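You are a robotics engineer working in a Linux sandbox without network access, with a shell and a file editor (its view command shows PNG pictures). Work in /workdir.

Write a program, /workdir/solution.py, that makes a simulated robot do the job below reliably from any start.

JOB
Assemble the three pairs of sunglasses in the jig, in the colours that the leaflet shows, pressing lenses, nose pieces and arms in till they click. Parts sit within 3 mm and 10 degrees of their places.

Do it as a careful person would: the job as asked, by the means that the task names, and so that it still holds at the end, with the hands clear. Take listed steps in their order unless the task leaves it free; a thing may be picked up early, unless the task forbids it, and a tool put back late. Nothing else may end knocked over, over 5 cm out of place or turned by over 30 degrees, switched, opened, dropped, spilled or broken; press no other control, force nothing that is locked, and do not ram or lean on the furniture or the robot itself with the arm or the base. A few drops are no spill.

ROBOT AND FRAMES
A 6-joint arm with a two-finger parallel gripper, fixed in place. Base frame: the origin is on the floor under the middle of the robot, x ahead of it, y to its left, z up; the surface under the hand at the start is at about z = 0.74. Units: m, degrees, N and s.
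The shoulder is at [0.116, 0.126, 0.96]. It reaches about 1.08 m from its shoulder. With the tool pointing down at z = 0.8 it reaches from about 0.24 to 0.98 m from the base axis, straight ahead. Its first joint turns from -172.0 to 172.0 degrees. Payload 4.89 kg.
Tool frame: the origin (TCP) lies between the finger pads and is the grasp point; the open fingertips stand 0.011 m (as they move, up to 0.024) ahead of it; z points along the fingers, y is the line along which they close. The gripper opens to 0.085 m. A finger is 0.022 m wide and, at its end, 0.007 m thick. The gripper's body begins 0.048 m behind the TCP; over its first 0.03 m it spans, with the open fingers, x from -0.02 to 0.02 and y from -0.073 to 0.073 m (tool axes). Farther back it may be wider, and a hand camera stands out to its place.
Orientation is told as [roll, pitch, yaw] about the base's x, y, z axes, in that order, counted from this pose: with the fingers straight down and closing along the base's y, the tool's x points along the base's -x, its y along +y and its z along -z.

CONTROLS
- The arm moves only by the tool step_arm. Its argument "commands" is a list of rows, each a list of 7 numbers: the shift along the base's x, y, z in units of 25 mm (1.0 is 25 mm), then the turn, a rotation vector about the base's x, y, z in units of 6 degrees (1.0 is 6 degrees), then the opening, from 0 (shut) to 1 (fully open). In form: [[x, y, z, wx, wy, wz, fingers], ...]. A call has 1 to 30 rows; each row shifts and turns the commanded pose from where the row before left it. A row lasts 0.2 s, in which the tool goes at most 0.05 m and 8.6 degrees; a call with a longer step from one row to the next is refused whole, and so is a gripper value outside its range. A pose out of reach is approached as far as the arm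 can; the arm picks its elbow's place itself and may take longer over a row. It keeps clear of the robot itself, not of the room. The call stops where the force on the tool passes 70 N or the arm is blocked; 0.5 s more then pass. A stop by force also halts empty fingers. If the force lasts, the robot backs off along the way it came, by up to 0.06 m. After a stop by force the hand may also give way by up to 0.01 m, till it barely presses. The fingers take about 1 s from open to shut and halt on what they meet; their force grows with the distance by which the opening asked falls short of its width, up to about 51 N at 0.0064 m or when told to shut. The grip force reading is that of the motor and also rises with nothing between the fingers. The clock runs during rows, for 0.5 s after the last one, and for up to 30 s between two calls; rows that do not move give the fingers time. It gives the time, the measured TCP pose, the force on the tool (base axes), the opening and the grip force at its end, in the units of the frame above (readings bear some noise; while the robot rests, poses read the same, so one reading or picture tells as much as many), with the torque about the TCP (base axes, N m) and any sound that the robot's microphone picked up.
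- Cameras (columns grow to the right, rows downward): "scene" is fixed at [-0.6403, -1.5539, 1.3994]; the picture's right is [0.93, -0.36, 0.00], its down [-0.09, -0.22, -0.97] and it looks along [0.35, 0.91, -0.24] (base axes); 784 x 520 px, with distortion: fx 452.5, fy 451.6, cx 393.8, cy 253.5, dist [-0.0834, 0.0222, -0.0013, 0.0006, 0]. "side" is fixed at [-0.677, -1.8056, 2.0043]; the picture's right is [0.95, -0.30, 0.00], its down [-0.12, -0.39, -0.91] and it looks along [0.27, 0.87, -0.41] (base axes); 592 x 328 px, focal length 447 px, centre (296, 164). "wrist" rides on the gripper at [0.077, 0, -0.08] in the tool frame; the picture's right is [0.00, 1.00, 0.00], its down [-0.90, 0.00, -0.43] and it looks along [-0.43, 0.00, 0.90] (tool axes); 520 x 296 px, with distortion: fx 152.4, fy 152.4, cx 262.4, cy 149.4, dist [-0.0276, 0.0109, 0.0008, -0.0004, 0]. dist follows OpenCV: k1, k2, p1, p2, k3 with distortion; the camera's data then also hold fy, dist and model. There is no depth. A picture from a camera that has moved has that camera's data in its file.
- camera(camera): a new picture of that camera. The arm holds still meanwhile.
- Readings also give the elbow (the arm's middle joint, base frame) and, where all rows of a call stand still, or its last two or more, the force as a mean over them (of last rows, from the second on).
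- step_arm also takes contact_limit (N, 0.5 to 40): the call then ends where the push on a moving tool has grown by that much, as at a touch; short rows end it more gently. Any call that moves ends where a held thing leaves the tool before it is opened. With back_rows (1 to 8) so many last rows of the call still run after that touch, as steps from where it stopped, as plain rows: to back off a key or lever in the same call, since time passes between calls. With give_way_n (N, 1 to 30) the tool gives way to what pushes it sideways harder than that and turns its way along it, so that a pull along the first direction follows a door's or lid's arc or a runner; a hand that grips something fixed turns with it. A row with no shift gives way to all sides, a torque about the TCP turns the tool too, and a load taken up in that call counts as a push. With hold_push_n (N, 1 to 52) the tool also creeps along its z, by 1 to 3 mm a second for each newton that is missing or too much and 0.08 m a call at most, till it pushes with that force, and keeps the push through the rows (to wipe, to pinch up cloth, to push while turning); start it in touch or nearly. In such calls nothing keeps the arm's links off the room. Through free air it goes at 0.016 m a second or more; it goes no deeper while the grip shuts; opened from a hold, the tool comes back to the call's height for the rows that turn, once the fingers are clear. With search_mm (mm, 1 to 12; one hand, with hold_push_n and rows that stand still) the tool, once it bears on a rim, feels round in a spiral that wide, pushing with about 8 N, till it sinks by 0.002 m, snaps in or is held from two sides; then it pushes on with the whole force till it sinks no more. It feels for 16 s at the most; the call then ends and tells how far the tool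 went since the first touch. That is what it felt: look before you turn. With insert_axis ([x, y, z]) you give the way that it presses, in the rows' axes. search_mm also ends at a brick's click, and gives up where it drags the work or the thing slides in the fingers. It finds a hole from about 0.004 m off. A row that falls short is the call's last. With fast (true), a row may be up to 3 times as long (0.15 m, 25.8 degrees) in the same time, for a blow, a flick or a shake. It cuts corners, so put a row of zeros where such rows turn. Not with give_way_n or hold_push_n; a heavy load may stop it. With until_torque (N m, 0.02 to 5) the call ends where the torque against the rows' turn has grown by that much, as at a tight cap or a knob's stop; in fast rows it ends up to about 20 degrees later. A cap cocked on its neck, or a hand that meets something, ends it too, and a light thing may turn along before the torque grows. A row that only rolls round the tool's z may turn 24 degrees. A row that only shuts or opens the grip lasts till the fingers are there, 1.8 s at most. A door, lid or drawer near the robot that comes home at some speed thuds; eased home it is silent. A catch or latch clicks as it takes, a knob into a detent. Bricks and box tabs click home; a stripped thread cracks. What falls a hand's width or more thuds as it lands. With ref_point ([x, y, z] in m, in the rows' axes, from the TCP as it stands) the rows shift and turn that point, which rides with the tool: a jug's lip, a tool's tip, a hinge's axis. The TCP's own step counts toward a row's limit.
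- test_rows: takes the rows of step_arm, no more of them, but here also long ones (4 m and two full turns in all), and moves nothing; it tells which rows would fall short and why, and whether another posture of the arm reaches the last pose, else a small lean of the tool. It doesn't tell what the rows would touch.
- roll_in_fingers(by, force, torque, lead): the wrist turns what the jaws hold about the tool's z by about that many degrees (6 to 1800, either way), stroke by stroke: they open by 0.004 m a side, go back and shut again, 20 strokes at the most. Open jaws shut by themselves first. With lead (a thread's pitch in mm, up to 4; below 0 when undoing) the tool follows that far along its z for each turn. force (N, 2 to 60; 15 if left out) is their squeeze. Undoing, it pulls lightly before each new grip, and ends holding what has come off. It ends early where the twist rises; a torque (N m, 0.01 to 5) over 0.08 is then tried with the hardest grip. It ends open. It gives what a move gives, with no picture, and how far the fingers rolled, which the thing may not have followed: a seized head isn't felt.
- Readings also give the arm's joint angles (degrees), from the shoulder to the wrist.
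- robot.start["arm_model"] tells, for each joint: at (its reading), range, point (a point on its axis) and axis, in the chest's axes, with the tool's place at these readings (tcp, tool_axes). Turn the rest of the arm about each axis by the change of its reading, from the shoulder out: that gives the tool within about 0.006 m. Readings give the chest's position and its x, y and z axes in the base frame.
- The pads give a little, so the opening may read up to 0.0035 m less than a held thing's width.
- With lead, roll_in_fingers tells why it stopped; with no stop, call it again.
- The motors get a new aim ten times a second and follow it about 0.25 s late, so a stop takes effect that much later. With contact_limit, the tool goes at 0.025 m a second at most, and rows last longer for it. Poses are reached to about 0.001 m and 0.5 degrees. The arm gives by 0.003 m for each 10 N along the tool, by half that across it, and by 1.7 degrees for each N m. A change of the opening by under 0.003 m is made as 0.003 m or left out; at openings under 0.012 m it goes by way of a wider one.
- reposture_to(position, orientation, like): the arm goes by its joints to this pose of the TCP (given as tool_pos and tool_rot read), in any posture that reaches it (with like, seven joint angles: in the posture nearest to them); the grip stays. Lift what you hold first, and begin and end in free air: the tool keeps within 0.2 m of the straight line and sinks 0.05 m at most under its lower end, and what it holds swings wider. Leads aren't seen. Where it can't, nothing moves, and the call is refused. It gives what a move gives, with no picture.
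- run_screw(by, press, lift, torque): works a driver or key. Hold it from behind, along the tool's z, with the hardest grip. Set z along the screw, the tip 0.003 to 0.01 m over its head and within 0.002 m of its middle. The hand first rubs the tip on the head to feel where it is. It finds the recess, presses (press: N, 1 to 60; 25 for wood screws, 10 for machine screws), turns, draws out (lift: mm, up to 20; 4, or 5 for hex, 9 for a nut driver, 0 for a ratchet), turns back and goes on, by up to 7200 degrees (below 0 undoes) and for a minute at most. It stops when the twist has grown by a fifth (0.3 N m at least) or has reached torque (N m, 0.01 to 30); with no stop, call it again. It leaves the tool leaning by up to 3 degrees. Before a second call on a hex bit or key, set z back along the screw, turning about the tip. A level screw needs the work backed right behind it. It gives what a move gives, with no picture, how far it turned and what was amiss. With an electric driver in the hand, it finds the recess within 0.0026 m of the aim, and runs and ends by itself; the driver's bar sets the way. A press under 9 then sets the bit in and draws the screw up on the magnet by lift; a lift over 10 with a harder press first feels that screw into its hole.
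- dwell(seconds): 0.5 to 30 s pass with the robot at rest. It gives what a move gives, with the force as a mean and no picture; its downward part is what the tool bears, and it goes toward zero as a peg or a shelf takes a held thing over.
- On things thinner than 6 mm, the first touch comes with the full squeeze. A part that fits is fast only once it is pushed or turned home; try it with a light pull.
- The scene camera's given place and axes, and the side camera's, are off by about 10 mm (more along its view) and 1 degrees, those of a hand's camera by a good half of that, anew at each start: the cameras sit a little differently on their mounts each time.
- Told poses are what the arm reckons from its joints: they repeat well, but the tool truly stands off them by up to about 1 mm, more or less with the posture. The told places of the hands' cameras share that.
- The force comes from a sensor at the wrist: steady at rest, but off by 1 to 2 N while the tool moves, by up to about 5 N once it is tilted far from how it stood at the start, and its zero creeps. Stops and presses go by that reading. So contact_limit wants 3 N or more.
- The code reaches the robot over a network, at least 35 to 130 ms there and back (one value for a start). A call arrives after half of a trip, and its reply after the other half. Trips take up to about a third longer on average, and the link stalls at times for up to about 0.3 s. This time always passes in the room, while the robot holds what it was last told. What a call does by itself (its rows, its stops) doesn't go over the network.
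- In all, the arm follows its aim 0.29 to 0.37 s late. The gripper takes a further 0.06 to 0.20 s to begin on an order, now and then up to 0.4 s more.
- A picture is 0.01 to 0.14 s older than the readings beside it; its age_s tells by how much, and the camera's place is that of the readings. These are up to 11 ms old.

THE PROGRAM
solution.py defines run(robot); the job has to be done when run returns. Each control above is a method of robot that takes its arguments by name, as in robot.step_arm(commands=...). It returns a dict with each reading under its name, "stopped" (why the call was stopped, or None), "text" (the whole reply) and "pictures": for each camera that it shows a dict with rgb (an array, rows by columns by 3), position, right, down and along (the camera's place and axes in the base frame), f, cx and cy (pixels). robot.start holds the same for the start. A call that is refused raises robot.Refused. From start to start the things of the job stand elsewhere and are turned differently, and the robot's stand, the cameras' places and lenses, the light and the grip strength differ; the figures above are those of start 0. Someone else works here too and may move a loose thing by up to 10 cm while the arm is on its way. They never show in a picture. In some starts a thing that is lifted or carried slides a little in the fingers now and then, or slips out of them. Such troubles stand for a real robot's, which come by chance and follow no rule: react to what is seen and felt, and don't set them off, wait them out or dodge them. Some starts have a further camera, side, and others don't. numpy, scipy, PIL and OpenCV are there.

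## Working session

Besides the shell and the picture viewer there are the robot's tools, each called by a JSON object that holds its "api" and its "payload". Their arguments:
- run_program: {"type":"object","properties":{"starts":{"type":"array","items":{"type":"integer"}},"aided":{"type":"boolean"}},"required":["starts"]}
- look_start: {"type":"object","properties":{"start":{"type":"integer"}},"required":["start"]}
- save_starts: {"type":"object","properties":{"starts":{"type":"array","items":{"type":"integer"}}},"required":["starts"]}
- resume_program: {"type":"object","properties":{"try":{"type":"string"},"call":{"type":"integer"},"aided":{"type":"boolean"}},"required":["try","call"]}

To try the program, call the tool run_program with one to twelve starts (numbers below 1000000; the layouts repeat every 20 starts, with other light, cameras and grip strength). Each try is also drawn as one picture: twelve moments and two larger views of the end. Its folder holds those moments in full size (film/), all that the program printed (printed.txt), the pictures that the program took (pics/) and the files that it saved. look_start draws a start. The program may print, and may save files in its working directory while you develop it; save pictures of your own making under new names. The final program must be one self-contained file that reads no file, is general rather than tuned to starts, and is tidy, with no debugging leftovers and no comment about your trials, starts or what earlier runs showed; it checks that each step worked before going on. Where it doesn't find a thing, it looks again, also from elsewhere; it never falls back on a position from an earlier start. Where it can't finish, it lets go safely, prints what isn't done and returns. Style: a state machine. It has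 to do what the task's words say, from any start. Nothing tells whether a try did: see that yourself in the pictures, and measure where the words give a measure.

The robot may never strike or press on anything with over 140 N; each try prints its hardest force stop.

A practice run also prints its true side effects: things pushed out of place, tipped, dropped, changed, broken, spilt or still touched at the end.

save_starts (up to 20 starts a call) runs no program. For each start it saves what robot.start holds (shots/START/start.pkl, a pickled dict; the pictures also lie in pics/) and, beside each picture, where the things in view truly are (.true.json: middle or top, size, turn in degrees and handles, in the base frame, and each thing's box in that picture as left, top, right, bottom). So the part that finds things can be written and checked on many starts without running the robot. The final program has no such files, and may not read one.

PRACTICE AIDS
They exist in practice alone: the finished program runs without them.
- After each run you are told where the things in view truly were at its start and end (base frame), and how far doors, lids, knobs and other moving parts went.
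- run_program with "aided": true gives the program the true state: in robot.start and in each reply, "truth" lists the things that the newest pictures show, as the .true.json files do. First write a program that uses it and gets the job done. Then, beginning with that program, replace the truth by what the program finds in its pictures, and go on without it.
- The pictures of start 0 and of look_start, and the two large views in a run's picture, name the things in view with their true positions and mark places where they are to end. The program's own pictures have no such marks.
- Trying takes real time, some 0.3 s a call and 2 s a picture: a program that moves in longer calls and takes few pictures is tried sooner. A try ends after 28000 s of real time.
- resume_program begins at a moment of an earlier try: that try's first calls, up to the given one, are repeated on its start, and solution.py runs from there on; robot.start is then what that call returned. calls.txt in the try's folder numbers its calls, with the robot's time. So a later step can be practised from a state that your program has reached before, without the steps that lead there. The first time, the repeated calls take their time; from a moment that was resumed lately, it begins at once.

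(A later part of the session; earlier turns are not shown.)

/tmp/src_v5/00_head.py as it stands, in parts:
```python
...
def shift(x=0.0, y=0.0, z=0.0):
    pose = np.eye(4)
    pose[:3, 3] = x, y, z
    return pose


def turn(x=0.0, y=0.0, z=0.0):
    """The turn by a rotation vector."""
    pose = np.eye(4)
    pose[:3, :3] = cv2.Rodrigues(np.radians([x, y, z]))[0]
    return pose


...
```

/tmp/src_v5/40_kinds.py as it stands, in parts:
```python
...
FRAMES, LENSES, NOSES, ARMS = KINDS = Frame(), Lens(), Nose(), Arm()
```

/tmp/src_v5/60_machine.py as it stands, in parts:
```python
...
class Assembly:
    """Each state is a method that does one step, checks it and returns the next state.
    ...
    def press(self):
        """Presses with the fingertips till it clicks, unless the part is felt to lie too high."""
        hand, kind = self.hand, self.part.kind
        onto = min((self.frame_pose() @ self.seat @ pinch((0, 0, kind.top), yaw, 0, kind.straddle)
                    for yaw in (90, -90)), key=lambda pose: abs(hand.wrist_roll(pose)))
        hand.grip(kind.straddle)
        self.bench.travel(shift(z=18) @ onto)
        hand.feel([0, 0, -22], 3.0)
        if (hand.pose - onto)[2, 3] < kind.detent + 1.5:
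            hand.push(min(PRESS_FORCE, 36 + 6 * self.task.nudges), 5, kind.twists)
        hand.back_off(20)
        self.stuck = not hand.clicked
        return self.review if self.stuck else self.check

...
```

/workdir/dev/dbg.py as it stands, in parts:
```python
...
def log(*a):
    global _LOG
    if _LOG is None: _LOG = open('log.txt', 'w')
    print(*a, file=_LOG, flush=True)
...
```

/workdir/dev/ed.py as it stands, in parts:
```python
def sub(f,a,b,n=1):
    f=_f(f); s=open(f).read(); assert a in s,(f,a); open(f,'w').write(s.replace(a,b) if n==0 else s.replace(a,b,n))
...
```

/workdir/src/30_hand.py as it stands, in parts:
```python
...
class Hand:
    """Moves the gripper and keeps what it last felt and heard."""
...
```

```bash
cd /workdir && awk '/VARIANT B \[-0.9  0.8/{p=1} p' runs/070_start338/log.txt | grep -v "bear" | cut -c1-190 | head -90
```

```text
   VARIANT B [-0.9  0.8 -7.1]
   feel True [519.2 -55.2 778.4] y-96.7 t0.4 [-0.2  0.3  1.6] miss [ 0.3 -0.2  4.3]
[805s c504] review blue lens of pair 1
   lies #116 [-1.4  6.9] -15.4 
[806s c506] nudge blue lens of pair 1
   grip 0.0 -> 0.0 36.1N [520.5 -53.7 804.8] y-90.1 t0.2 [ 0.1 -0.1  1. ]
   feel True [518.  -30.4 783.8] y96.0 t9.7 [-0.6 -0.3  4.3] miss [-1.4 19.7  5.4]
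[823s c512] review blue lens of pair 1
   lies #117 [-3.  -3.7] -6.3 
[830s c514] nudge blue lens of pair 1
   grip 0.0 -> 0.0 37.4N [520.5 -54.9 804.7] y-89.9 t0.1 [-0.9 -0.4  1.6]
   feel True [507.6 -72.9 785.4] y-158.4 t9.8 [ 0.2 -0.3  1.1] miss [ -8.4 -17.3   7. ]
[843s c520] review blue lens of pair 1
   lies #118 [ 3.  -1.2] 10.9 
[846s c522] nudge blue lens of pair 1
   grip 0.0 -> 0.0 36.9N [520.6 -54.4 804.6] y-89.9 t0.4 [0.3 0.  1. ]
   feel True [535.1 -68.3 780.8] y-16.8 t9.9 [-0.7 -0.4  1.9] miss [ 11.4 -13.    2.5]
[860s c528] review blue lens of pair 1
   SETBACK it doesn't lie in its seat
[863s c530] recover blue lens of pair 1
[866s c532] inspect blue lens of pair 1
[874s c537] choose blue lens of pair 1
[874s c537] locate blue lens of pair 1
   look #124 lens [515.7 -56.1 756. ] 24
   SETBACK it is no longer where it was
[886s c546] recover blue lens of pair 1
[890s c548] inspect blue lens of pair 1
[898s c553] choose blue lens of pair 1
[898s c553] search blue lens of pair 1
   look #128 lens [515.7 -56.1 756. ] 130 
      blue [ 2.7  5.6 11.7] q0.91 [442.4 -30.8 741.8] y174.9 t0.0 
   look #131 lens [442.4 -30.8 741.8] 24 
      blue [1.1 3.3 7.2] q0.87 [442.5 -30.7 741.8] y175.8 t0.0 
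[917s c568] choose blue lens of pair 1
[917s c568] locate blue lens of pair 1
   look #134 lens [442.5 -30.7 741.8] 24 
      blue [1.1 3.3 7.2] q0.91 [442.5 -30.8 741.8] y175.6 t0.0 
[932s c577] plan blue lens of pair 1
   grip [ 0.  -0.  22.1] y180.0 t0.0 38.0 45.0 12.0 True True take [442.5 -30.8 763.9] y-4.4 t0.0
[932s c577] pick blue lens of pair 1
   fit pick lens #135 q0.88 [442.6 -30.7 741.8] y175.7 t0.0 d[0.1 0.1 0. ] r[0.  0.  0.1] 
   feel True [443.1 -31.  762.1] y-4.2 t0.1 [-0.4 -0.2  1.5] miss [-76.7  23.1 -16.6]
   grip 34.0 -> 37.2 17.5N [443.4 -31.6 764.2] y-4.2 t0.3 [-1.6 -0.5  6.4]
   !! stopped in row 2: the held thing left the tool; the commanded pose is now the measured one [442.7 -31.3 790.2] y-4.3 t0.4 [ 0.2 -0.7  1.1] 31.6
   SETBACK a move was stopped: stopped in row 2: the held thing left the tool; the commanded pose is now the measured one
[945s c584] recover blue lens of pair 1
[948s c586] inspect blue lens of pair 1
[954s c591] choose blue lens of pair 1
[954s c591] search blue lens of pair 1
   look #139 lens [442.7 -31.3 740.5] 130 
      blue [1.7 4.3 9.2] q0.82 [442.5 -27.4 741.3] y175.1 t2.8 
   look #142 lens [442.5 -27.4 741.3] 24 
      blue [1.3 3.6 7.7] q0.83 [442.5 -27.7 741.3] y175.8 t0.6 
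[973s c606] choose blue lens of pair 1
[973s c606] locate blue lens of pair 1
   look #145 lens [442.5 -27.7 741.3] 24 
      blue [1.  2.9 6.4] q0.87 [442.6 -27.6 741.3] y175.9 t0.6 
[986s c615] plan blue lens of pair 1
   grip [ 5.1 -0.  23.7] y180.0 t12.0 38.0 45.0 12.5 False True take [437.8 -27.2 765.1] y-4.1 t12.6
[986s c615] pick blue lens of pair 1
   fit pick lens #146 q0.92 [442.5 -27.3 741.3] y175.9 t0.6 d[-0.1  0.3  0. ] r[-0.  0.  0.] 
   feel True [438.4 -27.3 764. ] y-4.1 t12.8 [-0.1 -1.2  2.1] miss [-86.6  27.1 -14.1]
   grip 34.0 -> 38.0 17.1N [438.4 -27.4 765.2] y-4.1 t12.7 [-0.8 -1.3  5. ]
[998s c622] gauge blue lens of pair 1
[998s c622] set_aside blue lens of pair 1
   feel True [ 515.4 -285.3  787. ] y-89.8 t12.1 [-0.1 -0.8  1.5] miss [  -4.3 -235.6    8.4]
[1010s c627] choose blue lens of pair 1
[1010s c627] locate blue lens of pair 1
   look #149 lens [ 514.6 -288.5  763.8] 24 
      blue [1.  2.9 6.4] q0.92 [ 515.3 -289.2  763.8] y89.6 t0.0 
[1027s c636] plan blue lens of pair 1
   grip [-7.   0.  18.6] y180.0 t0.0 38.0 45.0 2.4 True False take [ 515.3 -296.2  782.4] y-90.4 t0.0
[1027s c636] pick blue lens of pair 1
   fit pick lens #150 q0.71 [ 515.8 -289.1  763.8] y89.8 t0.0 d[0.4 0.1 0. ] r[0.  0.  0.2] 
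   feel False [ 515.6 -295.3  782.6] y-90.0 t0.0 [-0.2 -0.7  1.4] miss [  -4.2 -241.2    3.9]
   grip 34.0 -> 38.0 17.4N [ 515.6 -295.3  782.8] y-90.0 t0.0 [ 0.1 -0.5  1.4]
[1042s c643] gauge blue lens of pair 1
[1042s c643] align blue lens of pair 1
   fit sight_held arm #151 q0.83 [519.7 -53.7 769.3] y179.8 t90.0 d[ 0.  -0.1 -0. ] r[ 0. -0. -0.] 
   fit sight_held arm #151 q0.88 [519.7 -53.7 769.2] y177.6 t90.0 d[-0.1 -0.2 -0.1] r[-0.   0.  -2.2] 
   fit align frame #151 q0.80 [520.1 -21.2 751.2] y-90.1 t0.0 d[-1.  -1.3  0. ] r[ 0.   0.  -0.1] 
[1045s c646] set_in blue lens of pair 1
   feel True [520.1 -60.8 778.4] y-90.0 t0.1 [ 0.  -0.7  1.6] miss [0.1 0.5 4.6]
   feel True [520.1 -61.7 778.3] y-90.1 t0.1 [-0.2  0.3  1.2] miss [ 0.1 -0.4  4.5]
[1054s c653] review blue lens of pair 1
   lies #152 [-0.2  0.7] -0.3 
[1056s c655] press blue lens of pair 1
   feel True [520.1 -55.3 780.8] y-0.0 t0.1 [-0.8 -0.6  1.8] miss [ 0.1 -0.2  2.1]
   !! heard: snap [519.9 -55.6 779.1] y-0.0 t0.4 [-3.6 -0.8 26.9] 22.4
   push (54.0, 5, (3, 6, 0, -3, -6, -10, 10)) None [520.  -55.1 779.4] y-0.0 t0.0 peak [-3.6 -0.8 26.9] miss [-0.   0.1  0.7] 
```

```bash
cd /workdir && export OMP_NUM_THREADS=1 OPENBLAS_NUM_THREADS=1 PYTHONPATH=$PYTHONPATH:dev:. && python - <<'E'
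from ed import sub
sub('src/60_machine.py','''        """Presses with the fingertips till it clicks, unless the part is felt to lie too high."""
''','''        """Presses with the fingertips till it clicks.

        A part that is felt to lie too high is caught on an edge, and would jump in with a blow.
        """
''')
sub('src/60_machine.py','< kind.detent + 1.5:','< kind.detent + 0.4 + 0.03 * self.task.nudges:')
E
cat > dev/x9.py <<'E'
_rng = np.random.default_rng()
_V = {}
_set_in, _bear = Assembly.set_in, Hand.bear
def set_in(self):
    if self.part.kind is not LENSES or self.task in _V: return _set_in(self)
    seat = self.seat; _V[self.task] = 'E'
    off = np.r_[_rng.choice([-1, 1]) * _rng.uniform(1, 2), _rng.uniform(-1.2, 1.2), _rng.choice([-1, 1]) * _rng.uniform(6, 10)]
    log('   VARIANT', _V[self.task], off)
    self.seat = seat @ shift(*off[:2]) @ turn(z=off[2])
    try: return _set_in(self)
    finally: self.seat = seat
def bear(h, goal):
    r = _bear(h, goal)
    log('      bear', f'z{h.pose[2, 3]:.1f} F{h.force[2]:.0f} o{h.opening:.1f}')
    return r
Hand.bear = bear
_choose = Assembly.choose
def choose(self):
    s = _choose(self)
    return s if self.task and self.task.kind in (FRAMES, LENSES) else None
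Assembly.set_in, Assembly.choose = set_in, choose
MAXT = 1600
E
dev/mk.sh dev/dbg.py dev/x9.py
```

```text
2342 solution.py
```

{"api": "run_program", "payload": {"starts": [342,343,344,345,346,347,348,349,351,352,353,358]}}

```text
start 342: the program ran to its end; ended at 981 s after 648 calls; force stops 1, the hardest at 70 N; side effects: none; picture: runs/071_start342/film.png
truly, at the start (base frame, m): black frame middle [0.628, 0.308, 0.747], turned 70.0 degrees; red frame middle [0.541, 0.155, 0.747], turned -34.0 degrees; white frame middle [0.984, 0.244, 0.747], turned -95.0 degrees; green lens middle [0.609, -0.26, 0.762], turned -94.0 degrees; green lens middle [0.7, -0.337, 0.763], turned -90.0 degrees; brown lens middle [0.615, -0.327, 0.763], turned -85.0 degrees; brown lens middle [0.783, -0.26, 0.763], turned -86.0 degrees; blue lens middle [0.691, -0.264, 0.763], turned -98.0 degrees; blue lens middle [0.781, -0.34, 0.763], turned -93.0 degrees; nose piece middle [0.549, 0.062, 0.745], turned 158.0 degrees; nose piece middle [0.644, 0.138, 0.745], turned -162.0 degrees; nose piece middle [0.829, 0.073, 0.745], turned 83.0 degrees; black arm middle [0.76, -0.461, 0.814], turned 0.0 degrees; black arm middle [0.64, -0.461, 0.814], turned 0.0 degrees; red arm middle [0.6, -0.461, 0.814], turned 0.0 degrees; red arm middle [0.72, -0.461, 0.814], turned 0.0 degrees
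truly, at the end (base frame, m): black frame middle [0.789, -0.07, 0.757], turned -90.0 degrees; red frame middle [0.705, -0.07, 0.757], turned -89.0 degrees; white frame middle [0.619, -0.07, 0.757], turned -90.0 degrees; green lens middle [0.789, -0.104, 0.754], turned -89.0 degrees; green lens middle [0.789, -0.036, 0.754], turned -92.0 degrees; brown lens middle [0.704, -0.036, 0.754], turned -87.0 degrees; brown lens middle [0.705, -0.104, 0.754], turned -87.0 degrees; blue lens middle [0.619, -0.104, 0.754], turned -88.0 degrees; blue lens middle [0.62, -0.036, 0.754], turned -89.0 degrees; nose piece middle [0.829, 0.073, 0.745], turned 83.0 degrees; black arm middle [0.76, -0.461, 0.814], turned 0.0 degrees; black arm middle [0.64, -0.461, 0.814], turned 0.0 degrees; red arm middle [0.6, -0.461, 0.814], turned 0.0 degrees; red arm middle [0.72, -0.461, 0.814], turned 0.0 degrees; white arm middle [0.68, -0.461, 0.814], turned 0.0 degrees; white arm middle [0.8, -0.461, 0.814], turned 0.0 degrees
600s set_aside brown lens of pair 2: a move was stopped: stopped in row 1: the held thing left the tool; th

start 343: the program ran to its end; ended at 944 s after 576 calls; force stops 0; side effects: none; picture: runs/071_start343/film.png
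truly, at the start (base frame, m): black frame middle [0.442, 0.058, 0.747], turned 83.0 degrees; red frame middle [0.472, 0.329, 0.747], turned -111.0 degrees; white frame middle [0.668, 0.241, 0.747], turned -104.0 degrees; green lens middle [0.517, -0.263, 0.763], turned -93.0 degrees; green lens middle [0.626, -0.346, 0.757], turned -85.0 degrees; brown lens middle [0.52, -0.342, 0.763], turned -79.0 degrees; brown lens middle [0.681, -0.26, 0.763], turned -86.0 degrees; blue lens middle [0.603, -0.269, 0.763], turned -82.0 degrees; blue lens middle [0.685, -0.338, 0.763], turned -90.0 degrees; nose piece middle [0.541, 0.162, 0.745], turned -157.0 degrees; nose piece middle [0.599, 0.08, 0.745], turned 55.0 degrees; black arm middle [0.66, -0.461, 0.814], turned 0.0 degrees; black arm middle [0.54, -0.461, 0.814], turned 0.0 degrees; red arm middle [0.5, -0.461, 0.814], turned 0.0 degrees; red arm middle [0.62, -0.461, 0.814], turned 0.0 degrees; white arm middle [0.58, -0.461, 0.814], turned 0.0 degrees
truly, at the end (base frame, m): black frame middle [0.69, -0.07, 0.757], turned -90.0 degrees; red frame middle [0.605, -0.07, 0.757], turned -91.0 degrees; white frame middle [0.52, -0.069, 0.757], turned -90.0 degrees; green lens middle [0.69, -0.036, 0.754], turned -91.0 degrees; green lens middle [0.69, -0.104, 0.754], turned -88.0 degrees; brown lens middle [0.605, -0.036, 0.754], turned -91.0 degrees; brown lens middle [0.604, -0.104, 0.754], turned -93.0 degrees; blue lens middle [0.52, -0.035, 0.754], turned -88.0 degrees; blue lens middle [0.52, -0.103, 0.754], turned -90.0 degrees; nose piece middle [0.73, 0.044, 0.745], turned -27.0 degrees; nose piece middle [0.599, 0.08, 0.745], turned 55.0 degrees; black arm middle [0.66, -0.461, 0.814], turned 0.0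 degrees; black arm middle [0.54, -0.461, 0.814], turned 0.0 degrees; red arm middle [0.5, -0.461, 0.814], turned 0.0 degrees; red arm middle [0.62, -0.461, 0.814], turned 0.0 degrees; white arm middle [0.58, -0.461, 0.814], turned 0.0 degrees
370s align white frame of pair 1: a move was stopped: stopped in row 5: the held thing left the tool; th

start 344: the program ran to its end; ended at 930 s after 596 calls; force stops 1, the hardest at 70 N; side effects: none; picture: runs/071_start344/film.png
truly, at the start (base frame, m): black frame middle [0.597, 0.203, 0.747], turned -89.0 degrees; red frame middle [0.503, 0.426, 0.747], turned -90.0 degrees; white frame middle [0.677, 0.093, 0.747], turned -87.0 degrees; green lens middle [0.544, -0.268, 0.756], turned -95.0 degrees; green lens middle [0.6, -0.337, 0.763], turned -90.0 degrees; brown lens middle [0.512, -0.337, 0.763], turned -83.0 degrees; brown lens middle [0.69, -0.265, 0.763], turned -92.0 degrees; blue lens middle [0.603, -0.264, 0.763], turned -83.0 degrees; blue lens middle [0.69, -0.344, 0.763], turned -86.0 degrees; nose piece middle [0.411, -0.047, 0.745], turned -59.0 degrees; nose piece middle [0.412, 0.282, 0.745], turned -100.0 degrees; nose piece middle [0.493, 0.228, 0.745], turned 33.0 degrees; black arm middle [0.66, -0.461, 0.814], turned 0.0 degrees; black arm middle [0.54, -0.461, 0.814], turned 0.0 degrees; red arm middle [0.5, -0.461, 0.814], turned 0.0 degrees; red arm middle [0.62, -0.461, 0.814], turned 0.0 degrees
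truly, at the end (base frame, m): black frame middle [0.69, -0.07, 0.757], turned -90.0 degrees; red frame middle [0.605, -0.069, 0.757], turned -90.0 degrees; white frame middle [0.52, -0.07, 0.757], turned -89.0 degrees; green lens middle [0.69, -0.104, 0.754], turned -91.0 degrees; green lens middle [0.69, -0.036, 0.754], turned -88.0 degrees; brown lens middle [0.605, -0.103, 0.754], turned -87.0 degrees; brown lens middle [0.605, -0.035, 0.754], turned -91.0 degrees; blue lens middle [0.52, -0.104, 0.754], turned -92.0 degrees; blue lens middle [0.519, -0.036, 0.754], turned -90.0 degrees; black arm middle [0.66, -0.461, 0.814], turned 0.0 degrees; black arm middle [0.54, -0.461, 0.814], turned 0.0 degrees; red arm middle [0.5, -0.461, 0.814], turned 0.0 degrees; red arm middle [0.62, -0.461, 0.814], turned 0.0 degrees; white arm middle [0.58, -0.461, 0.814], turned 0.0 degrees; white arm middle [0.7, -0.461, 0.814], turned 0.0 degrees; sunglasses leaflet middle [0.96, -0.041, 0.873], turned -102.0 degrees

start 345: the program ran to its end; ended at 1138 s after 710 calls; force stops 0; side effects: none; picture: runs/071_start345/film.png
truly, at the start (base frame, m): black frame middle [0.683, 0.014, 0.747], turned 19.0 degrees; red frame middle [0.518, 0.094, 0.747], turned -84.0 degrees; white frame middle [0.663, 0.338, 0.747], turned -137.0 degrees; green lens middle [0.612, -0.321, 0.763], turned -92.0 degrees; green lens middle [0.704, -0.395, 0.763], turned -86.0 degrees; brown lens middle [0.647, -0.395, 0.749], turned -98.0 degrees; brown lens middle [0.792, -0.311, 0.762], turned -82.0 degrees; blue lens middle [0.696, -0.314, 0.763], turned -87.0 degrees; blue lens middle [0.781, -0.392, 0.763], turned -98.0 degrees; nose piece middle [0.725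, 0.183, 0.745], turned -46.0 degrees; nose piece middle [0.714, 0.136, 0.745], turned -130.0 degrees; black arm middle [0.76, -0.511, 0.814], turned 0.0 degrees; black arm middle [0.64, -0.511, 0.814], turned 0.0 degrees; red arm middle [0.6, -0.511, 0.814], turned 0.0 degrees; red arm middle [0.72, -0.511, 0.814], turned 0.0 degrees; white arm middle [0.68, -0.511, 0.814], turned 0.0 degrees
truly, at the end (base frame, m): black frame middle [0.79, -0.121, 0.757], turned -89.0 degrees; red frame middle [0.705, -0.121, 0.757], turned -89.0 degrees; white frame middle [0.619, -0.12, 0.757], turned -90.0 degrees; green lens middle [0.79, -0.155, 0.754], turned -92.0 degrees; brown lens middle [0.705, -0.087, 0.754], turned -88.0 degrees; brown lens middle [0.705, -0.155, 0.754], turned -88.0 degrees; blue lens middle [0.619, -0.086, 0.754], turned -89.0 degrees; blue lens middle [0.62, -0.154, 0.754], turned -87.0 degrees; nose piece middle [0.714, 0.136, 0.745], turned -130.0 degrees; black arm middle [0.76, -0.511, 0.814], turned 0.0 degrees; black arm middle [0.64, -0.511, 0.814], turned 0.0 degrees; red arm middle [0.6, -0.511, 0.814], turned 0.0 degrees; red arm middle [0.72, -0.511, 0.814], turned 0.0 degrees; white arm middle [0.68, -0.511, 0.814], turned 0.0 degrees; white arm middle [0.8, -0.511, 0.814], turned 0.0 degrees; sunglasses leaflet middle [1.065, -0.112, 0.873], turned -87.0 degrees

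start 346: the program ran to its end; ended at 1613 s after 1049 calls; force stops 0; side effects: none; picture: runs/071_start346/film.png
truly, at the start (base frame, m): black frame middle [0.655, 0.101, 0.747], turned -124.0 degrees; red frame middle [0.511, 0.16, 0.747], turned 112.0 degrees; white frame middle [0.719, 0.293, 0.747], turned 77.0 degrees; green lens middle [0.543, -0.314, 0.756], turned -85.0 degrees; green lens middle [0.607, -0.399, 0.763], turned -100.0 degrees; brown lens middle [0.515, -0.388, 0.763], turned -90.0 degrees; brown lens middle [0.685, -0.313, 0.763], turned -98.0 degrees; blue lens middle [0.6, -0.323, 0.763], turned -90.0 degrees; blue lens middle [0.686, -0.391, 0.763], turned -87.0 degrees; nose piece middle [0.561, 0.358, 0.745], turned 18.0 degrees; nose piece middle [0.65, 0.263, 0.745], turned -170.0 degrees; nose piece middle [0.581, 0.268, 0.745], turned 55.0 degrees; black arm middle [0.66, -0.511, 0.814], turned 0.0 degrees; black arm middle [0.54, -0.511, 0.814], turned 0.0 degrees; red arm middle [0.5, -0.511, 0.814], turned 0.0 degrees; red arm middle [0.62, -0.511, 0.814], turned 0.0 degrees
truly, at the end (base frame, m): black frame middle [0.689, -0.119, 0.757], turned -90.0 degrees; red frame middle [0.605, -0.121, 0.757], turned -89.0 degrees; white frame middle [0.52, -0.12, 0.757], turned -89.0 degrees; green lens middle [0.555, -0.338, 0.749], turned -8.0 degrees; brown lens middle [0.606, -0.155, 0.754], turned -91.0 degrees; brown lens middle [0.605, -0.087, 0.754], turned -91.0 degrees; blue lens middle [0.521, -0.154, 0.754], turned -86.0 degrees; blue lens middle [0.519, -0.086, 0.754], turned -91.0 degrees; nose piece middle [0.581, 0.268, 0.745], turned 55.0 degrees; black arm middle [0.66,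 -0.511, 0.814], turned 0.0 degrees; black arm middle [0.54, -0.511, 0.814], turned 0.0 degrees; red arm middle [0.5, -0.511, 0.814], turned 0.0 degrees; red arm middle [0.62, -0.511, 0.814], turned 0.0 degrees; white arm middle [0.58, -0.511, 0.814], turned 0.0 degrees; white arm middle [0.7, -0.511, 0.814], turned 0.0 degrees; sunglasses leaflet middle [0.884, -0.154, 0.873], turned -82.0 degrees
384s pick white frame of pair 1: the fingers missed it
751s pick brown lens of pair 2: the fingers missed it
961s locate green lens of pair 3: it is no longer where it was
green lens of pair 3: it is not to be found
1498s locate green lens of pair 3: it is no longer where it was
1562s set_aside green lens of pair 3: a move was stopped: stopped in row 6: the held thing left the tool; th

start 347: the program ran to its end; ended at 983 s after 615 calls; force stops 1, the hardest at 70 N; side effects: none; picture: runs/071_start347/film.png
truly, at the start (base frame, m): black frame middle [0.877, -0.033, 0.747], turned -101.0 degrees; red frame middle [0.571, 0.501, 0.747], turned -176.0 degrees; white frame middle [0.834, 0.217, 0.747], turned -9.0 degrees; green lens middle [0.596, -0.21, 0.749], turned -91.0 degrees; green lens middle [0.649, -0.293, 0.763], turned -102.0 degrees; brown lens middle [0.572, -0.282, 0.763], turned -106.0 degrees; brown lens middle [0.713, -0.215, 0.758], turned -89.0 degrees; blue lens middle [0.65, -0.222, 0.763], turned -90.0 degrees; blue lens middle [0.735, -0.288, 0.763], turned -90.0 degrees; nose piece middle [0.644, 0.143, 0.745], turned 55.0 degrees; nose piece middle [0.558, 0.246, 0.745], turned -16.0 degrees; nose piece middle [0.755, 0.32, 0.745], turned 56.0 degrees; black arm middle [0.71, -0.411, 0.814], turned 0.0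 degrees; black arm middle [0.59, -0.411, 0.814], turned 0.0 degrees; red arm middle [0.55, -0.411, 0.814], turned 0.0 degrees; red arm middle [0.67, -0.411, 0.814], turned 0.0 degrees
truly, at the end (base frame, m): black frame middle [0.739, -0.02, 0.757], turned -90.0 degrees; red frame middle [0.654, -0.021, 0.757], turned -90.0 degrees; white frame middle [0.571, -0.02, 0.757], turned -90.0 degrees; green lens middle [0.739, -0.054, 0.754], turned -92.0 degrees; green lens middle [0.739, 0.014, 0.754], turned -90.0 degrees; brown lens middle [0.654, 0.013, 0.754], turned -88.0 degrees; brown lens middle [0.654, -0.055, 0.754], turned -92.0 degrees; blue lens middle [0.571, -0.054, 0.754], turned -92.0 degrees; blue lens middle [0.571, 0.014, 0.754], turned -88.0 degrees; nose piece middle [0.644, 0.143, 0.745], turned 55.0 degrees; nose piece middle [0.755, 0.32, 0.745], turned 56.0 degrees; black arm middle [0.71, -0.411, 0.814], turned 0.0 degrees; black arm middle [0.59, -0.411, 0.814], turned 0.0 degrees; red arm middle [0.55, -0.411, 0.814], turned 0.0 degrees; red arm middle [0.67, -0.411, 0.814], turned 0.0 degrees; white arm middle [0.63, -0.411, 0.814], turned 0.0 degrees

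start 348: the program ran to its end; ended at 970 s after 619 calls; force stops 0; side effects: none; picture: runs/071_start348/film.png
truly, at the start (base frame, m): black frame middle [0.497, 0.307, 0.747], turned 87.0 degrees; red frame middle [0.438, 0.006, 0.747], turned 66.0 degrees; white frame middle [0.739, 0.17, 0.747], turned -171.0 degrees; green lens middle [0.515, -0.223, 0.763], turned -90.0 degrees; green lens middle [0.62, -0.298, 0.758], turned -93.0 degrees; brown lens middle [0.507, -0.299, 0.763], turned -90.0 degrees; brown lens middle [0.685, -0.223, 0.763], turned -90.0 degrees; blue lens middle [0.572, -0.218, 0.757], turned -81.0 degrees; blue lens middle [0.695, -0.298, 0.762], turned -97.0 degrees; nose piece middle [0.755, 0.309, 0.745], turned -171.0 degrees; nose piece middle [0.581, 0.342, 0.745], turned 77.0 degrees; nose piece middle [0.608, 0.165, 0.745], turned -176.0 degrees; black arm middle [0.66, -0.411, 0.814], turned 0.0 degrees; black arm middle [0.54, -0.411, 0.814], turned 0.0 degrees; red arm middle [0.5, -0.411, 0.814], turned 0.0 degrees; red arm middle [0.62, -0.411, 0.814], turned 0.0 degrees
truly, at the end (base frame, m): black frame middle [0.69, -0.02, 0.757], turned -90.0 degrees; red frame middle [0.605, -0.021, 0.757], turned -90.0 degrees; white frame middle [0.52, -0.02, 0.757], turned -89.0 degrees; green lens middle [0.69, 0.014, 0.754], turned -92.0 degrees; green lens middle [0.69, -0.054, 0.754], turned -88.0 degrees; brown lens middle [0.605, -0.055, 0.754], turned -90.0 degrees; brown lens middle [0.605, 0.013, 0.754], turned -88.0 degrees; blue lens middle [0.519, 0.014, 0.754], turned -87.0 degrees; blue lens middle [0.52, -0.054, 0.754], turned -89.0 degrees; nose piece middle [0.755, 0.309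, 0.745], turned -171.0 degrees; nose piece middle [0.608, 0.165, 0.745], turned -176.0 degrees; black arm middle [0.66, -0.411, 0.814], turned 0.0 degrees; black arm middle [0.54, -0.411, 0.814], turned 0.0 degrees; red arm middle [0.5, -0.411, 0.814], turned 0.0 degrees; red arm middle [0.62, -0.411, 0.814], turned 0.0 degrees; white arm middle [0.58, -0.411, 0.814], turned 0.0 degrees

start 349: the program ran to its end; ended at 763 s after 508 calls; force stops 1, the hardest at 70 N; side effects: none; picture: runs/071_start349/film.png
truly, at the start (base frame, m): black frame middle [0.583, -0.102, 0.747], turned -106.0 degrees; red frame middle [0.757, 0.083, 0.747], turned -71.0 degrees; white frame middle [0.704, 0.304, 0.747], turned -169.0 degrees; green lens middle [0.666, -0.314, 0.763], turned -100.0 degrees; green lens middle [0.75, -0.388, 0.763], turned -90.0 degrees; brown lens middle [0.671, -0.392, 0.763], turned -84.0 degrees; brown lens middle [0.835, -0.323, 0.763], turned -90.0 degrees; blue lens middle [0.75, -0.323, 0.763], turned -90.0 degrees; blue lens middle [0.835, -0.388, 0.763], turned -90.0 degrees; nose piece middle [0.662, 0.015, 0.745], turned 64.0 degrees; nose piece middle [0.621, 0.155, 0.745], turned 158.0 degrees; nose piece middle [0.79, 0.242, 0.745], turned -77.0 degrees; black arm middle [0.81, -0.511, 0.814], turned 0.0 degrees; black arm middle [0.69, -0.511, 0.814], turned 0.0 degrees; red arm middle [0.65, -0.511, 0.814], turned 0.0 degrees; red arm middle [0.77, -0.511, 0.814], turned 0.0 degrees
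truly, at the end (base frame, m): black frame middle [0.839, -0.12, 0.757], turned -90.0 degrees; red frame middle [0.755, -0.12, 0.757], turned -89.0 degrees; white frame middle [0.67, -0.12, 0.757], turned -89.0 degrees; green lens middle [0.839, -0.086, 0.754], turned -88.0 degrees; green lens middle [0.839, -0.154, 0.754], turned -88.0 degrees; brown lens middle [0.755, -0.086, 0.754], turned -91.0 degrees; brown lens middle [0.756, -0.154, 0.754], turned -87.0 degrees; blue lens middle [0.67, -0.154, 0.754], turned -91.0 degrees; blue lens middle [0.669, -0.086, 0.754], turned -89.0 degrees; nose piece middle [0.662, 0.015, 0.745], turned 64.0 degrees; nose piece middle [0.79, 0.242, 0.745], turned -77.0 degrees; black arm middle [0.81, -0.511, 0.814], turned 0.0 degrees; black arm middle [0.69, -0.511, 0.814], turned 0.0 degrees; red arm middle [0.65, -0.511, 0.814], turned 0.0 degrees; red arm middle [0.77, -0.511, 0.814], turned 0.0 degrees; white arm middle [0.73, -0.511, 0.814], turned 0.0 degrees

start 351: the program ran to its end; ended at 961 s after 628 calls; force stops 1, the hardest at 70 N; side effects: none; picture: runs/071_start351/film.png
truly, at the start (base frame, m): black frame middle [0.563, 0.101, 0.747], turned 165.0 degrees; red frame middle [0.552, 0.269, 0.747], turned -53.0 degrees; white frame middle [0.737, -0.027, 0.747], turned -161.0 degrees; green lens middle [0.515, -0.373, 0.763], turned -90.0 degrees; green lens middle [0.6, -0.438, 0.763], turned -90.0 degrees; brown lens middle [0.51, -0.444, 0.763], turned -93.0 degrees; brown lens middle [0.679, -0.363, 0.763], turned -84.0 degrees; blue lens middle [0.619, -0.361, 0.758], turned -85.0 degrees; blue lens middle [0.678, -0.445, 0.763], turned -91.0 degrees; nose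 piece middle [0.492, 0.021, 0.745], turned 149.0 degrees; nose piece middle [0.422, -0.099, 0.745], turned 65.0 degrees; nose piece middle [0.857, 0.044, 0.745], turned -52.0 degrees; black arm middle [0.66, -0.561, 0.814], turned 0.0 degrees; black arm middle [0.54, -0.561, 0.814], turned 0.0 degrees; red arm middle [0.5, -0.561, 0.814], turned 0.0 degrees; red arm middle [0.62, -0.561, 0.814], turned 0.0 degrees
truly, at the end (base frame, m): black frame middle [0.69, -0.17, 0.757], turned -90.0 degrees; red frame middle [0.605, -0.17, 0.757], turned -91.0 degrees; white frame middle [0.52, -0.171, 0.757], turned -90.0 degrees; green lens middle [0.69, -0.136, 0.754], turned -92.0 degrees; green lens middle [0.69, -0.204, 0.754], turned -91.0 degrees; brown lens middle [0.605, -0.136, 0.754], turned -93.0 degrees; brown lens middle [0.604, -0.204, 0.754], turned -89.0 degrees; blue lens middle [0.52, -0.205, 0.754], turned -91.0 degrees; blue lens middle [0.52, -0.137, 0.754], turned -92.0 degrees; nose piece middle [0.492, 0.021, 0.745], turned 149.0 degrees; nose piece middle [0.422, -0.099, 0.745], turned 65.0 degrees; black arm middle [0.66, -0.561, 0.814], turned 0.0 degrees; black arm middle [0.54, -0.561, 0.814], turned 0.0 degrees; red arm middle [0.5, -0.561, 0.814], turned 0.0 degrees; red arm middle [0.62, -0.561, 0.814], turned 0.0 degrees; white arm middle [0.58, -0.561, 0.814], turned 0.0 degrees

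start 352: the program ran to its end; ended at 961 s after 624 calls; force stops 1, the hardest at 70 N; side effects: none; picture: runs/071_start352/film.png
truly, at the start (base frame, m): black frame middle [0.744, 0.279, 0.747], turned 94.0 degrees; red frame middle [0.613, 0.208, 0.747], turned -54.0 degrees; white frame middle [0.905, 0.173, 0.747], turned -161.0 degrees; green lens middle [0.61, -0.317, 0.763], turned -93.0 degrees; green lens middle [0.7, -0.387, 0.763], turned -90.0 degrees; brown lens middle [0.617, -0.394, 0.763], turned -94.0 degrees; brown lens middle [0.785, -0.322, 0.763], turned -90.0 degrees; blue lens middle [0.7, -0.322, 0.763], turned -90.0 degrees; blue lens middle [0.778, -0.399, 0.763], turned -86.0 degrees; nose piece middle [0.619, 0.018, 0.745], turned -92.0 degrees; nose piece middle [0.86, -0.094, 0.745], turned -88.0 degrees; nose piece middle [0.721, 0.025, 0.745], turned -152.0 degrees; black arm middle [0.76, -0.511, 0.814], turned 0.0 degrees; black arm middle [0.64, -0.511, 0.814], turned 0.0 degrees; red arm middle [0.6, -0.511, 0.814], turned 0.0 degrees; red arm middle [0.72, -0.511, 0.814], turned 0.0 degrees
truly, at the end (base frame, m): black frame middle [0.79, -0.12, 0.757], turned -90.0 degrees; red frame middle [0.705, -0.119, 0.757], turned -90.0 degrees; white frame middle [0.62, -0.12, 0.757], turned -90.0 degrees; green lens middle [0.79, -0.086, 0.754], turned -89.0 degrees; green lens middle [0.79, -0.154, 0.754], turned -92.0 degrees; brown lens middle [0.704, -0.085, 0.754], turned -92.0 degrees; brown lens middle [0.705, -0.153, 0.754], turned -92.0 degrees; blue lens middle [0.62, -0.086, 0.754], turned -91.0 degrees; blue lens middle [0.62, -0.154, 0.754], turned -88.0 degrees; nose piece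 middle [0.619, 0.018, 0.745], turned -92.0 degrees; nose piece middle [0.86, -0.094, 0.745], turned -88.0 degrees; nose piece middle [0.721, 0.025, 0.745], turned -152.0 degrees; black arm middle [0.76, -0.511, 0.814], turned 0.0 degrees; black arm middle [0.64, -0.511, 0.814], turned 0.0 degrees; red arm middle [0.6, -0.511, 0.814], turned 0.0 degrees; red arm middle [0.72, -0.511, 0.814], turned 0.0 degrees
485s align black frame of pair 3: a move was stopped: stopped in row 17: the held thing left the tool; t

start 353: the program ran to its end; ended at 958 s after 595 calls; force stops 0; side effects: none; picture: runs/071_start353/film.png
truly, at the start (base frame, m): black frame middle [0.56, 0.198, 0.747], turned -172.0 degrees; red frame middle [0.519, -0.016, 0.747], turned 58.0 degrees; white frame middle [0.801, 0.153, 0.747], turned -20.0 degrees; green lens middle [0.565, -0.323, 0.763], turned -90.0 degrees; green lens middle [0.651, -0.395, 0.763], turned -92.0 degrees; brown lens middle [0.555, -0.397, 0.763], turned -87.0 degrees; brown lens middle [0.735, -0.323, 0.763], turned -90.0 degrees; blue lens middle [0.65, -0.323, 0.763], turned -90.0 degrees; blue lens middle [0.734, -0.401, 0.763], turned -90.0 degrees; nose piece middle [0.565, 0.353, 0.745], turned -101.0 degrees; nose piece middle [0.63, 0.292, 0.745], turned 157.0 degrees; black arm middle [0.71, -0.511, 0.814], turned 0.0 degrees; black arm middle [0.59, -0.511, 0.814], turned 0.0 degrees; red arm middle [0.55, -0.511, 0.814], turned 0.0 degrees; red arm middle [0.67, -0.511, 0.814], turned 0.0 degrees; white arm middle [0.63, -0.511, 0.814], turned 0.0 degrees
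truly, at the end (base frame, m): black frame middle [0.74, -0.121, 0.757], turned -90.0 degrees; red frame middle [0.655, -0.12, 0.757], turned -90.0 degrees; white frame middle [0.569, -0.121, 0.757], turned -90.0 degrees; green lens middle [0.74, -0.155, 0.754], turned -92.0 degrees; brown lens middle [0.655, -0.154, 0.754], turned -91.0 degrees; brown lens middle [0.655, -0.086, 0.754], turned -90.0 degrees; blue lens middle [0.569, -0.087, 0.754], turned -88.0 degrees; blue lens middle [0.569, -0.155, 0.754], turned -90.0 degrees; black arm middle [0.71, -0.511, 0.814], turned 0.0 degrees; black arm middle [0.59, -0.511, 0.814], turned 0.0 degrees; red arm middle [0.55, -0.511, 0.814], turned 0.0 degrees; red arm middle [0.67, -0.511, 0.814], turned 0.0 degrees; white arm middle [0.63, -0.511, 0.814], turned 0.0 degrees; white arm middle [0.75, -0.511, 0.814], turned 0.0 degrees; sunglasses leaflet middle [0.965, -0.249, 0.873], turned -95.0 degrees

start 358: the program ran to its end; ended at 814 s after 543 calls; force stops 2, the hardest at 70 N; side effects: none; picture: runs/071_start358/film.png
truly, at the start (base frame, m): black frame middle [0.617, 0.235, 0.747], turned -77.0 degrees; red frame middle [0.474, 0.212, 0.747], turned -35.0 degrees; white frame middle [0.745, 0.114, 0.747], turned -172.0 degrees; green lens middle [0.515, -0.223, 0.763], turned -90.0 degrees; green lens middle [0.6, -0.288, 0.763], turned -90.0 degrees; brown lens middle [0.511, -0.291, 0.763], turned -85.0 degrees; brown lens middle [0.685, -0.223, 0.763], turned -90.0 degrees; blue lens middle [0.574, -0.21, 0.757], turned -97.0 degrees; blue lens middle [0.685, -0.288, 0.763], turned -90.0 degrees; nose piece middle [0.513, 0.402, 0.745], turned 42.0 degrees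; nose piece middle [0.469, -0.008, 0.745], turned 4.0 degrees; nose piece middle [0.655, 0.392, 0.745], turned 72.0 degrees; black arm middle [0.66, -0.411, 0.814], turned 0.0 degrees; black arm middle [0.54, -0.411, 0.814], turned 0.0 degrees; red arm middle [0.5, -0.411, 0.814], turned 0.0 degrees; red arm middle [0.62, -0.411, 0.814], turned 0.0 degrees
truly, at the end (base frame, m): black frame middle [0.69, -0.021, 0.757], turned -89.0 degrees; red frame middle [0.606, -0.02, 0.757], turned -90.0 degrees; white frame middle [0.52, -0.021, 0.757], turned -89.0 degrees; green lens middle [0.689, 0.013, 0.754], turned -87.0 degrees; green lens middle [0.691, -0.055, 0.754], turned -87.0 degrees; brown lens middle [0.606, 0.014, 0.754], turned -91.0 degrees; brown lens middle [0.606, -0.054, 0.754], turned -88.0 degrees; blue lens middle [0.521, -0.055, 0.754], turned -91.0 degrees; blue lens middle [0.519, 0.013, 0.754], turned -86.0 degrees; nose piece middle [0.469, -0.008, 0.745], turned 4.0 degrees; black arm middle [0.66, -0.411, 0.814], turned 0.0 degrees; black arm middle [0.54, -0.411, 0.814], turned 0.0 degrees; red arm middle [0.5, -0.411, 0.814], turned 0.0 degrees; red arm middle [0.62, -0.411, 0.814], turned 0.0 degrees; white arm middle [0.58, -0.411, 0.814], turned 0.0 degrees; white arm middle [0.7, -0.411, 0.814], turned 0.0 degrees
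```

```bash
cd /workdir && python dev/stress.py '071*'
```

```text
E 71 stops ['!!70', '!!70', '!!70', '!!70', '!!70', '!!70', '!!70', '!!70']
   342 [ 1.2  1.2 -9.1] (-1.,-0.4,0.1) P h1.9 * !!70
   342 [-1.6  0.8  6.6] (-1.4,-1.9,6.3) P h3.3 (-0.5,-2.2,4.9) N (-1.2,1.5,0.1) P h2. *
   342 [-1.4  0.6 -7.8] (-0.9,-0.4,-2.7) P h2.1 *
   342 [ 1.7 -0.9 -8.2] (0.7,1.2,-9.7) P h3.6 (0.7,1.1,-9.9) N (0.1,0.,2.5) P h2.1 *
   342 [-1.   0.9 -9.5] (-1.6,0.,1.2) P h2.2 *
   342 [-2.   1.  -9.2] (0.3,1.8,-8.5) P h3.5 (0.1,2.4,-9.1) N (-0.8,-0.4,1.5) P h2.3 *
   343 [1.  1.  7.2] (0.1,-0.3,-1.8) P h1.9 *
   343 [ 1.8 -0.5 -9.8] (0.3,1.5,-17.4) N (0.4,1.8,-16.1) N (-0.2,1.9,-13.2) N (-1.4,-0.2,2.2) P h2.3 *
   343 [-1.5 -0.3 -6.6] (-1.3,1.7,-0.0) P h2.2 *
   343 [-1.7 -0.6 -9.6] (-0.1,1.,-2.1) P h2.4 *
   343 [-1.2 -0.2  8.1] (0.3,-0.4,2.2) P h2.2 *
   343 [-1.7 -0.  -6.2] (-0.3,-0.1,-5.1) P h2.2 *
   344 [-1.8  0.8 -9.1] (-1.2,-1.4,-1.0) P h2.1 *
   344 [ 1.7 -0.5 -7.2] (-0.3,0.9,-4.8) P h2. *
   344 [-1.6 -0.1  6.3] (-0.6,-0.,2.6) P h2.2 *
   344 [ 1.4 -0.6  9.4] (2.2,-2.,2.8) P h4.3 (0.7,-2.4,3.7) N (-2.1,-0.,-3.0) P h2.1 *
   344 [-1.5  0.7 -6.8] (-0.3,-0.2,1.3) P h2.1 * !!70
   344 [ 1.8 -0.8  9.7] (0.3,1.3,8.6) P h3.8 (0.3,1.5,8.2) N (-0.1,-0.5,-0.3) P h2.2 *
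   345 [ 1.9 -0.8  7.3] (1.9,-18.4,-3.7) N (0.6,-14.2,-3.0) N (4.1,-7.2,-14.3) N (1.,-3.2,-0.2) N (0.4,1.1,-0.2) P h2.1 *
   345 [ 1.2 -0.6  9.7] (2.2,-23.,-2.0) N (1.3,-21.7,6.6) N (2.5,-16.,-1.8) N (1.7,-15.9,-0.2) N (-0.,-11.3,1.9) N (-0.4,-6.1,-0.1) N (0.,-4.7,0.5) N (0.8,0.2,-3.7) P h2.1 *
   345 [-1.9 -0.7 -9. ] (-0.4,-1.9,-7.9) P h3.5 (-0.3,-2.,-7.1) N (0.5,-2.1,-5.0) P h3.6 (0.5,-2.3,-5.3) N (-0.3,2.2,-2.8) P h2. *
   345 [1.3 0.8 9.8] (-0.9,0.5,8.5) P h3.5 (-1.4,0.6,8.3) N (1.1,-1.4,-2.6) P h2.1 *
   345 [1.2 0.6 9. ] (-0.6,-0.5,3.8) P h2.1 *
   345 [-1.8 -1.2  9.4] (4.2,10.1,9.3) N (2.4,14.1,-1.5) N (1.1,5.8,-7.0) N (0.2,1.9,-2.2) P h3.3 (0.3,2.,-1.6) N (-0.1,-0.9,0.6) P h2. *
   346 [1.9 0.7 9.2] (2.1,-13.3,8.0) N (4.4,1.,-0.5) N (-0.8,0.6,-1.6) P h2.2 *
   346 [-1.7 -0.5 -8.9] (4.3,11.,-10.1) N (-3.1,-2.4,-6.7) N (0.4,1.2,1.6) P h2.2 *
   346 [ 1.8  0.5 -8.8] (-0.3,0.8,-1.4) P h1.8 *
   346 [ 1.9 -0.   7.3] (-0.4,1.4,4.3) P h3.4 (-0.6,2.,5.0) N (0.9,-0.6,-2.0) P h2. *
   346 [-1.8  0.7 -7.6] (-0.5,1.3,2.3) P h2.3 *
   347 [ 1.1 -1.1  7.2] (-0.3,0.2,-0.9) P h2. *
   347 [-1.9 -0.2  6.3] (-0.2,-2.3,4.4) P h3.6 (-0.1,-2.8,3.4) N (0.3,1.9,-3.9) P h2.1 * !!70
   347 [1.2 0.7 8.4] (2.3,-14.2,0.9) N (1.6,-9.2,6.2) N (-5.6,0.7,-4.0) N (0.7,-0.3,0.2) P h2.2 *
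   347 [ 1.7 -0.9 -6. ] (0.3,1.4,-5.6) P h3.6 (0.7,1.8,-6.4) N (0.4,-0.1,-0.6) P h2.1 *
   347 [ 1.9  0.8 -7.7] (-0.1,-0.6,-1.3) P h2. *
   347 [2.  0.2 8.8] (-0.9,-1.1,-2.8) P h2.1 *
   348 [-1.9 -0.5  7.1] (0.1,0.7,-0.9) P h1.9 *
   348 [-1.6  1.1  9.6] (0.,1.1,-1.1) P h2.1 *
   348 [-1.1  0.8 -6.4] (0.1,-0.6,3.2) P h2.2 *
   348 [1.4 1.2 6.3] (-2.,0.2,3.2) P h2. *
   348 [1.9 0.6 7.5] (-1.1,1.7,4.4) P h3.9 (-1.3,1.6,4.8) N (-2.7,-2.8,-20.6) N (0.1,-0.8,1.0) P h2.1 *
   348 [ 1.9  0.8 -9.2] (0.1,-0.7,-2.7) P h1.9 *
   349 [ 1.4 -0.7  9.5] (0.5,0.9,-0.7) P h2.2 *
   349 [-1.6  0.8  6.3] (-0.2,-2.2,3.4) P h3.4 (0.2,-2.1,4.5) N (-0.6,0.3,-3.2) P h2.2 *
   349 [-1.2 -1.2 -9.1] (0.3,-0.2,-3.7) P h2.3 *
   349 [-1.8 -0.   9.6] (0.,1.1,0.8) P h2.1 *
   349 [ 1.1 -0.7  7.3] (-0.,-0.5,1.8) P h2.2 *
   349 [-1.5  1.   7.2] (-1.,-0.8,2.3) P h2.3 * !!70
   351 [1.1 0.2 9.2] (0.3,-7.6,8.4) N (2.5,1.2,2.5) P h2.3 *
   351 [ 1.   0.6 -7.9] (-0.4,-0.8,-4.0) P h2.1 *
   351 [-1.6 -0.3 -8.1] (0.,-3.9,7.7) N (0.,-0.1,-3.1) P h2.3 * !!70
   351 [ 1.8 -0.5 -7.2] (-0.1,1.6,-9.1) P h3.3 (-0.1,1.7,-8.7) N (0.1,1.8,-1.4) P h3.5 (0.5,2.,-2.0) N (5.8,-0.9,10.7) N (-1.7,-0.7,0.7) P h2.3 *
   351 [-1.5  1.1  6.2] (-1.7,-1.7,5.3) P h3.5 (0.,-0.7,3.8) N (0.1,-0.3,0.4) P h2.3 *
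   351 [1.8 0.5 6.4] (-0.3,0.6,-1.3) P h2.2 *
   352 [ 1.5  1.  -8.5] (-0.9,-0.3,3.6) P h2.1 *
   352 [ 1.  -0.2  6.4] (-0.6,0.8,-3.3) P h2.3 *
   352 [-1.4 -0.1 -8.9] (1.3,-0.3,-3.2) P h2.1 *
   352 [ 1.5  0.8 -7.4] (-0.9,0.7,-3.6) P h2.2 * !!70
   352 [-1.4 -1.2 -8.5] (-0.1,0.1,-4.2) P h2.1 *
   352 [ 1.1 -0.1  9.4] (0.6,-0.1,0.3) P h2.2 *
   353 [-1.3 -0.4 -9. ] (-0.2,-0.1,-0.6) P h2.1 *
   353 [-1.6  1.1 -8.7] (-1.,-1.1,-2.0) P h2.2 *
   353 [ 1.5 -0.3 -8.5] (0.1,-0.7,-3.1) P h2. *
   353 [-2.   0.6  9.8] (-0.7,-2.3,6.8) P h3.4 (-0.2,-2.4,5.1) N (-0.4,1.,1.9) P h2. *
   353 [-1.5 -0.4 -7.5] (1.,1.5,-0.2) P h3.3 (0.8,1.8,1.0) N (-1.7,-1.1,-1.4) P h2.2 *
   353 [-1.8 -0.2 -8.8] (1.,1.,-3.3) P h2.2 *
   358 [ 1.3 -0.6  9.4] (-1.3,-0.9,-2.6) P h2.3 *
   358 [ 1.1 -1.1 -9.8] (-1.5,-3.6,-9.4) N (-1.,-0.3,1.3) P h2.3 *
   358 [-1.3  0.3 -9.5] (3.5,1.8,-3.0) N (-1.3,-0.6,2.8) P h2.1 * !!70
   358 [-1.5 -0.9  7.1] (0.3,0.3,5.3) P h2.2 *
   358 [ 1.4 -1.   8.3] (-0.7,1.3,1.8) P h3.7 (-0.6,1.4,1.9) N (1.2,-0.7,0.0) P h2.3 * !!70
   358 [ 1.1 -0.2 -8. ] (-0.4,0.8,-3.8) P h2.3 *
```

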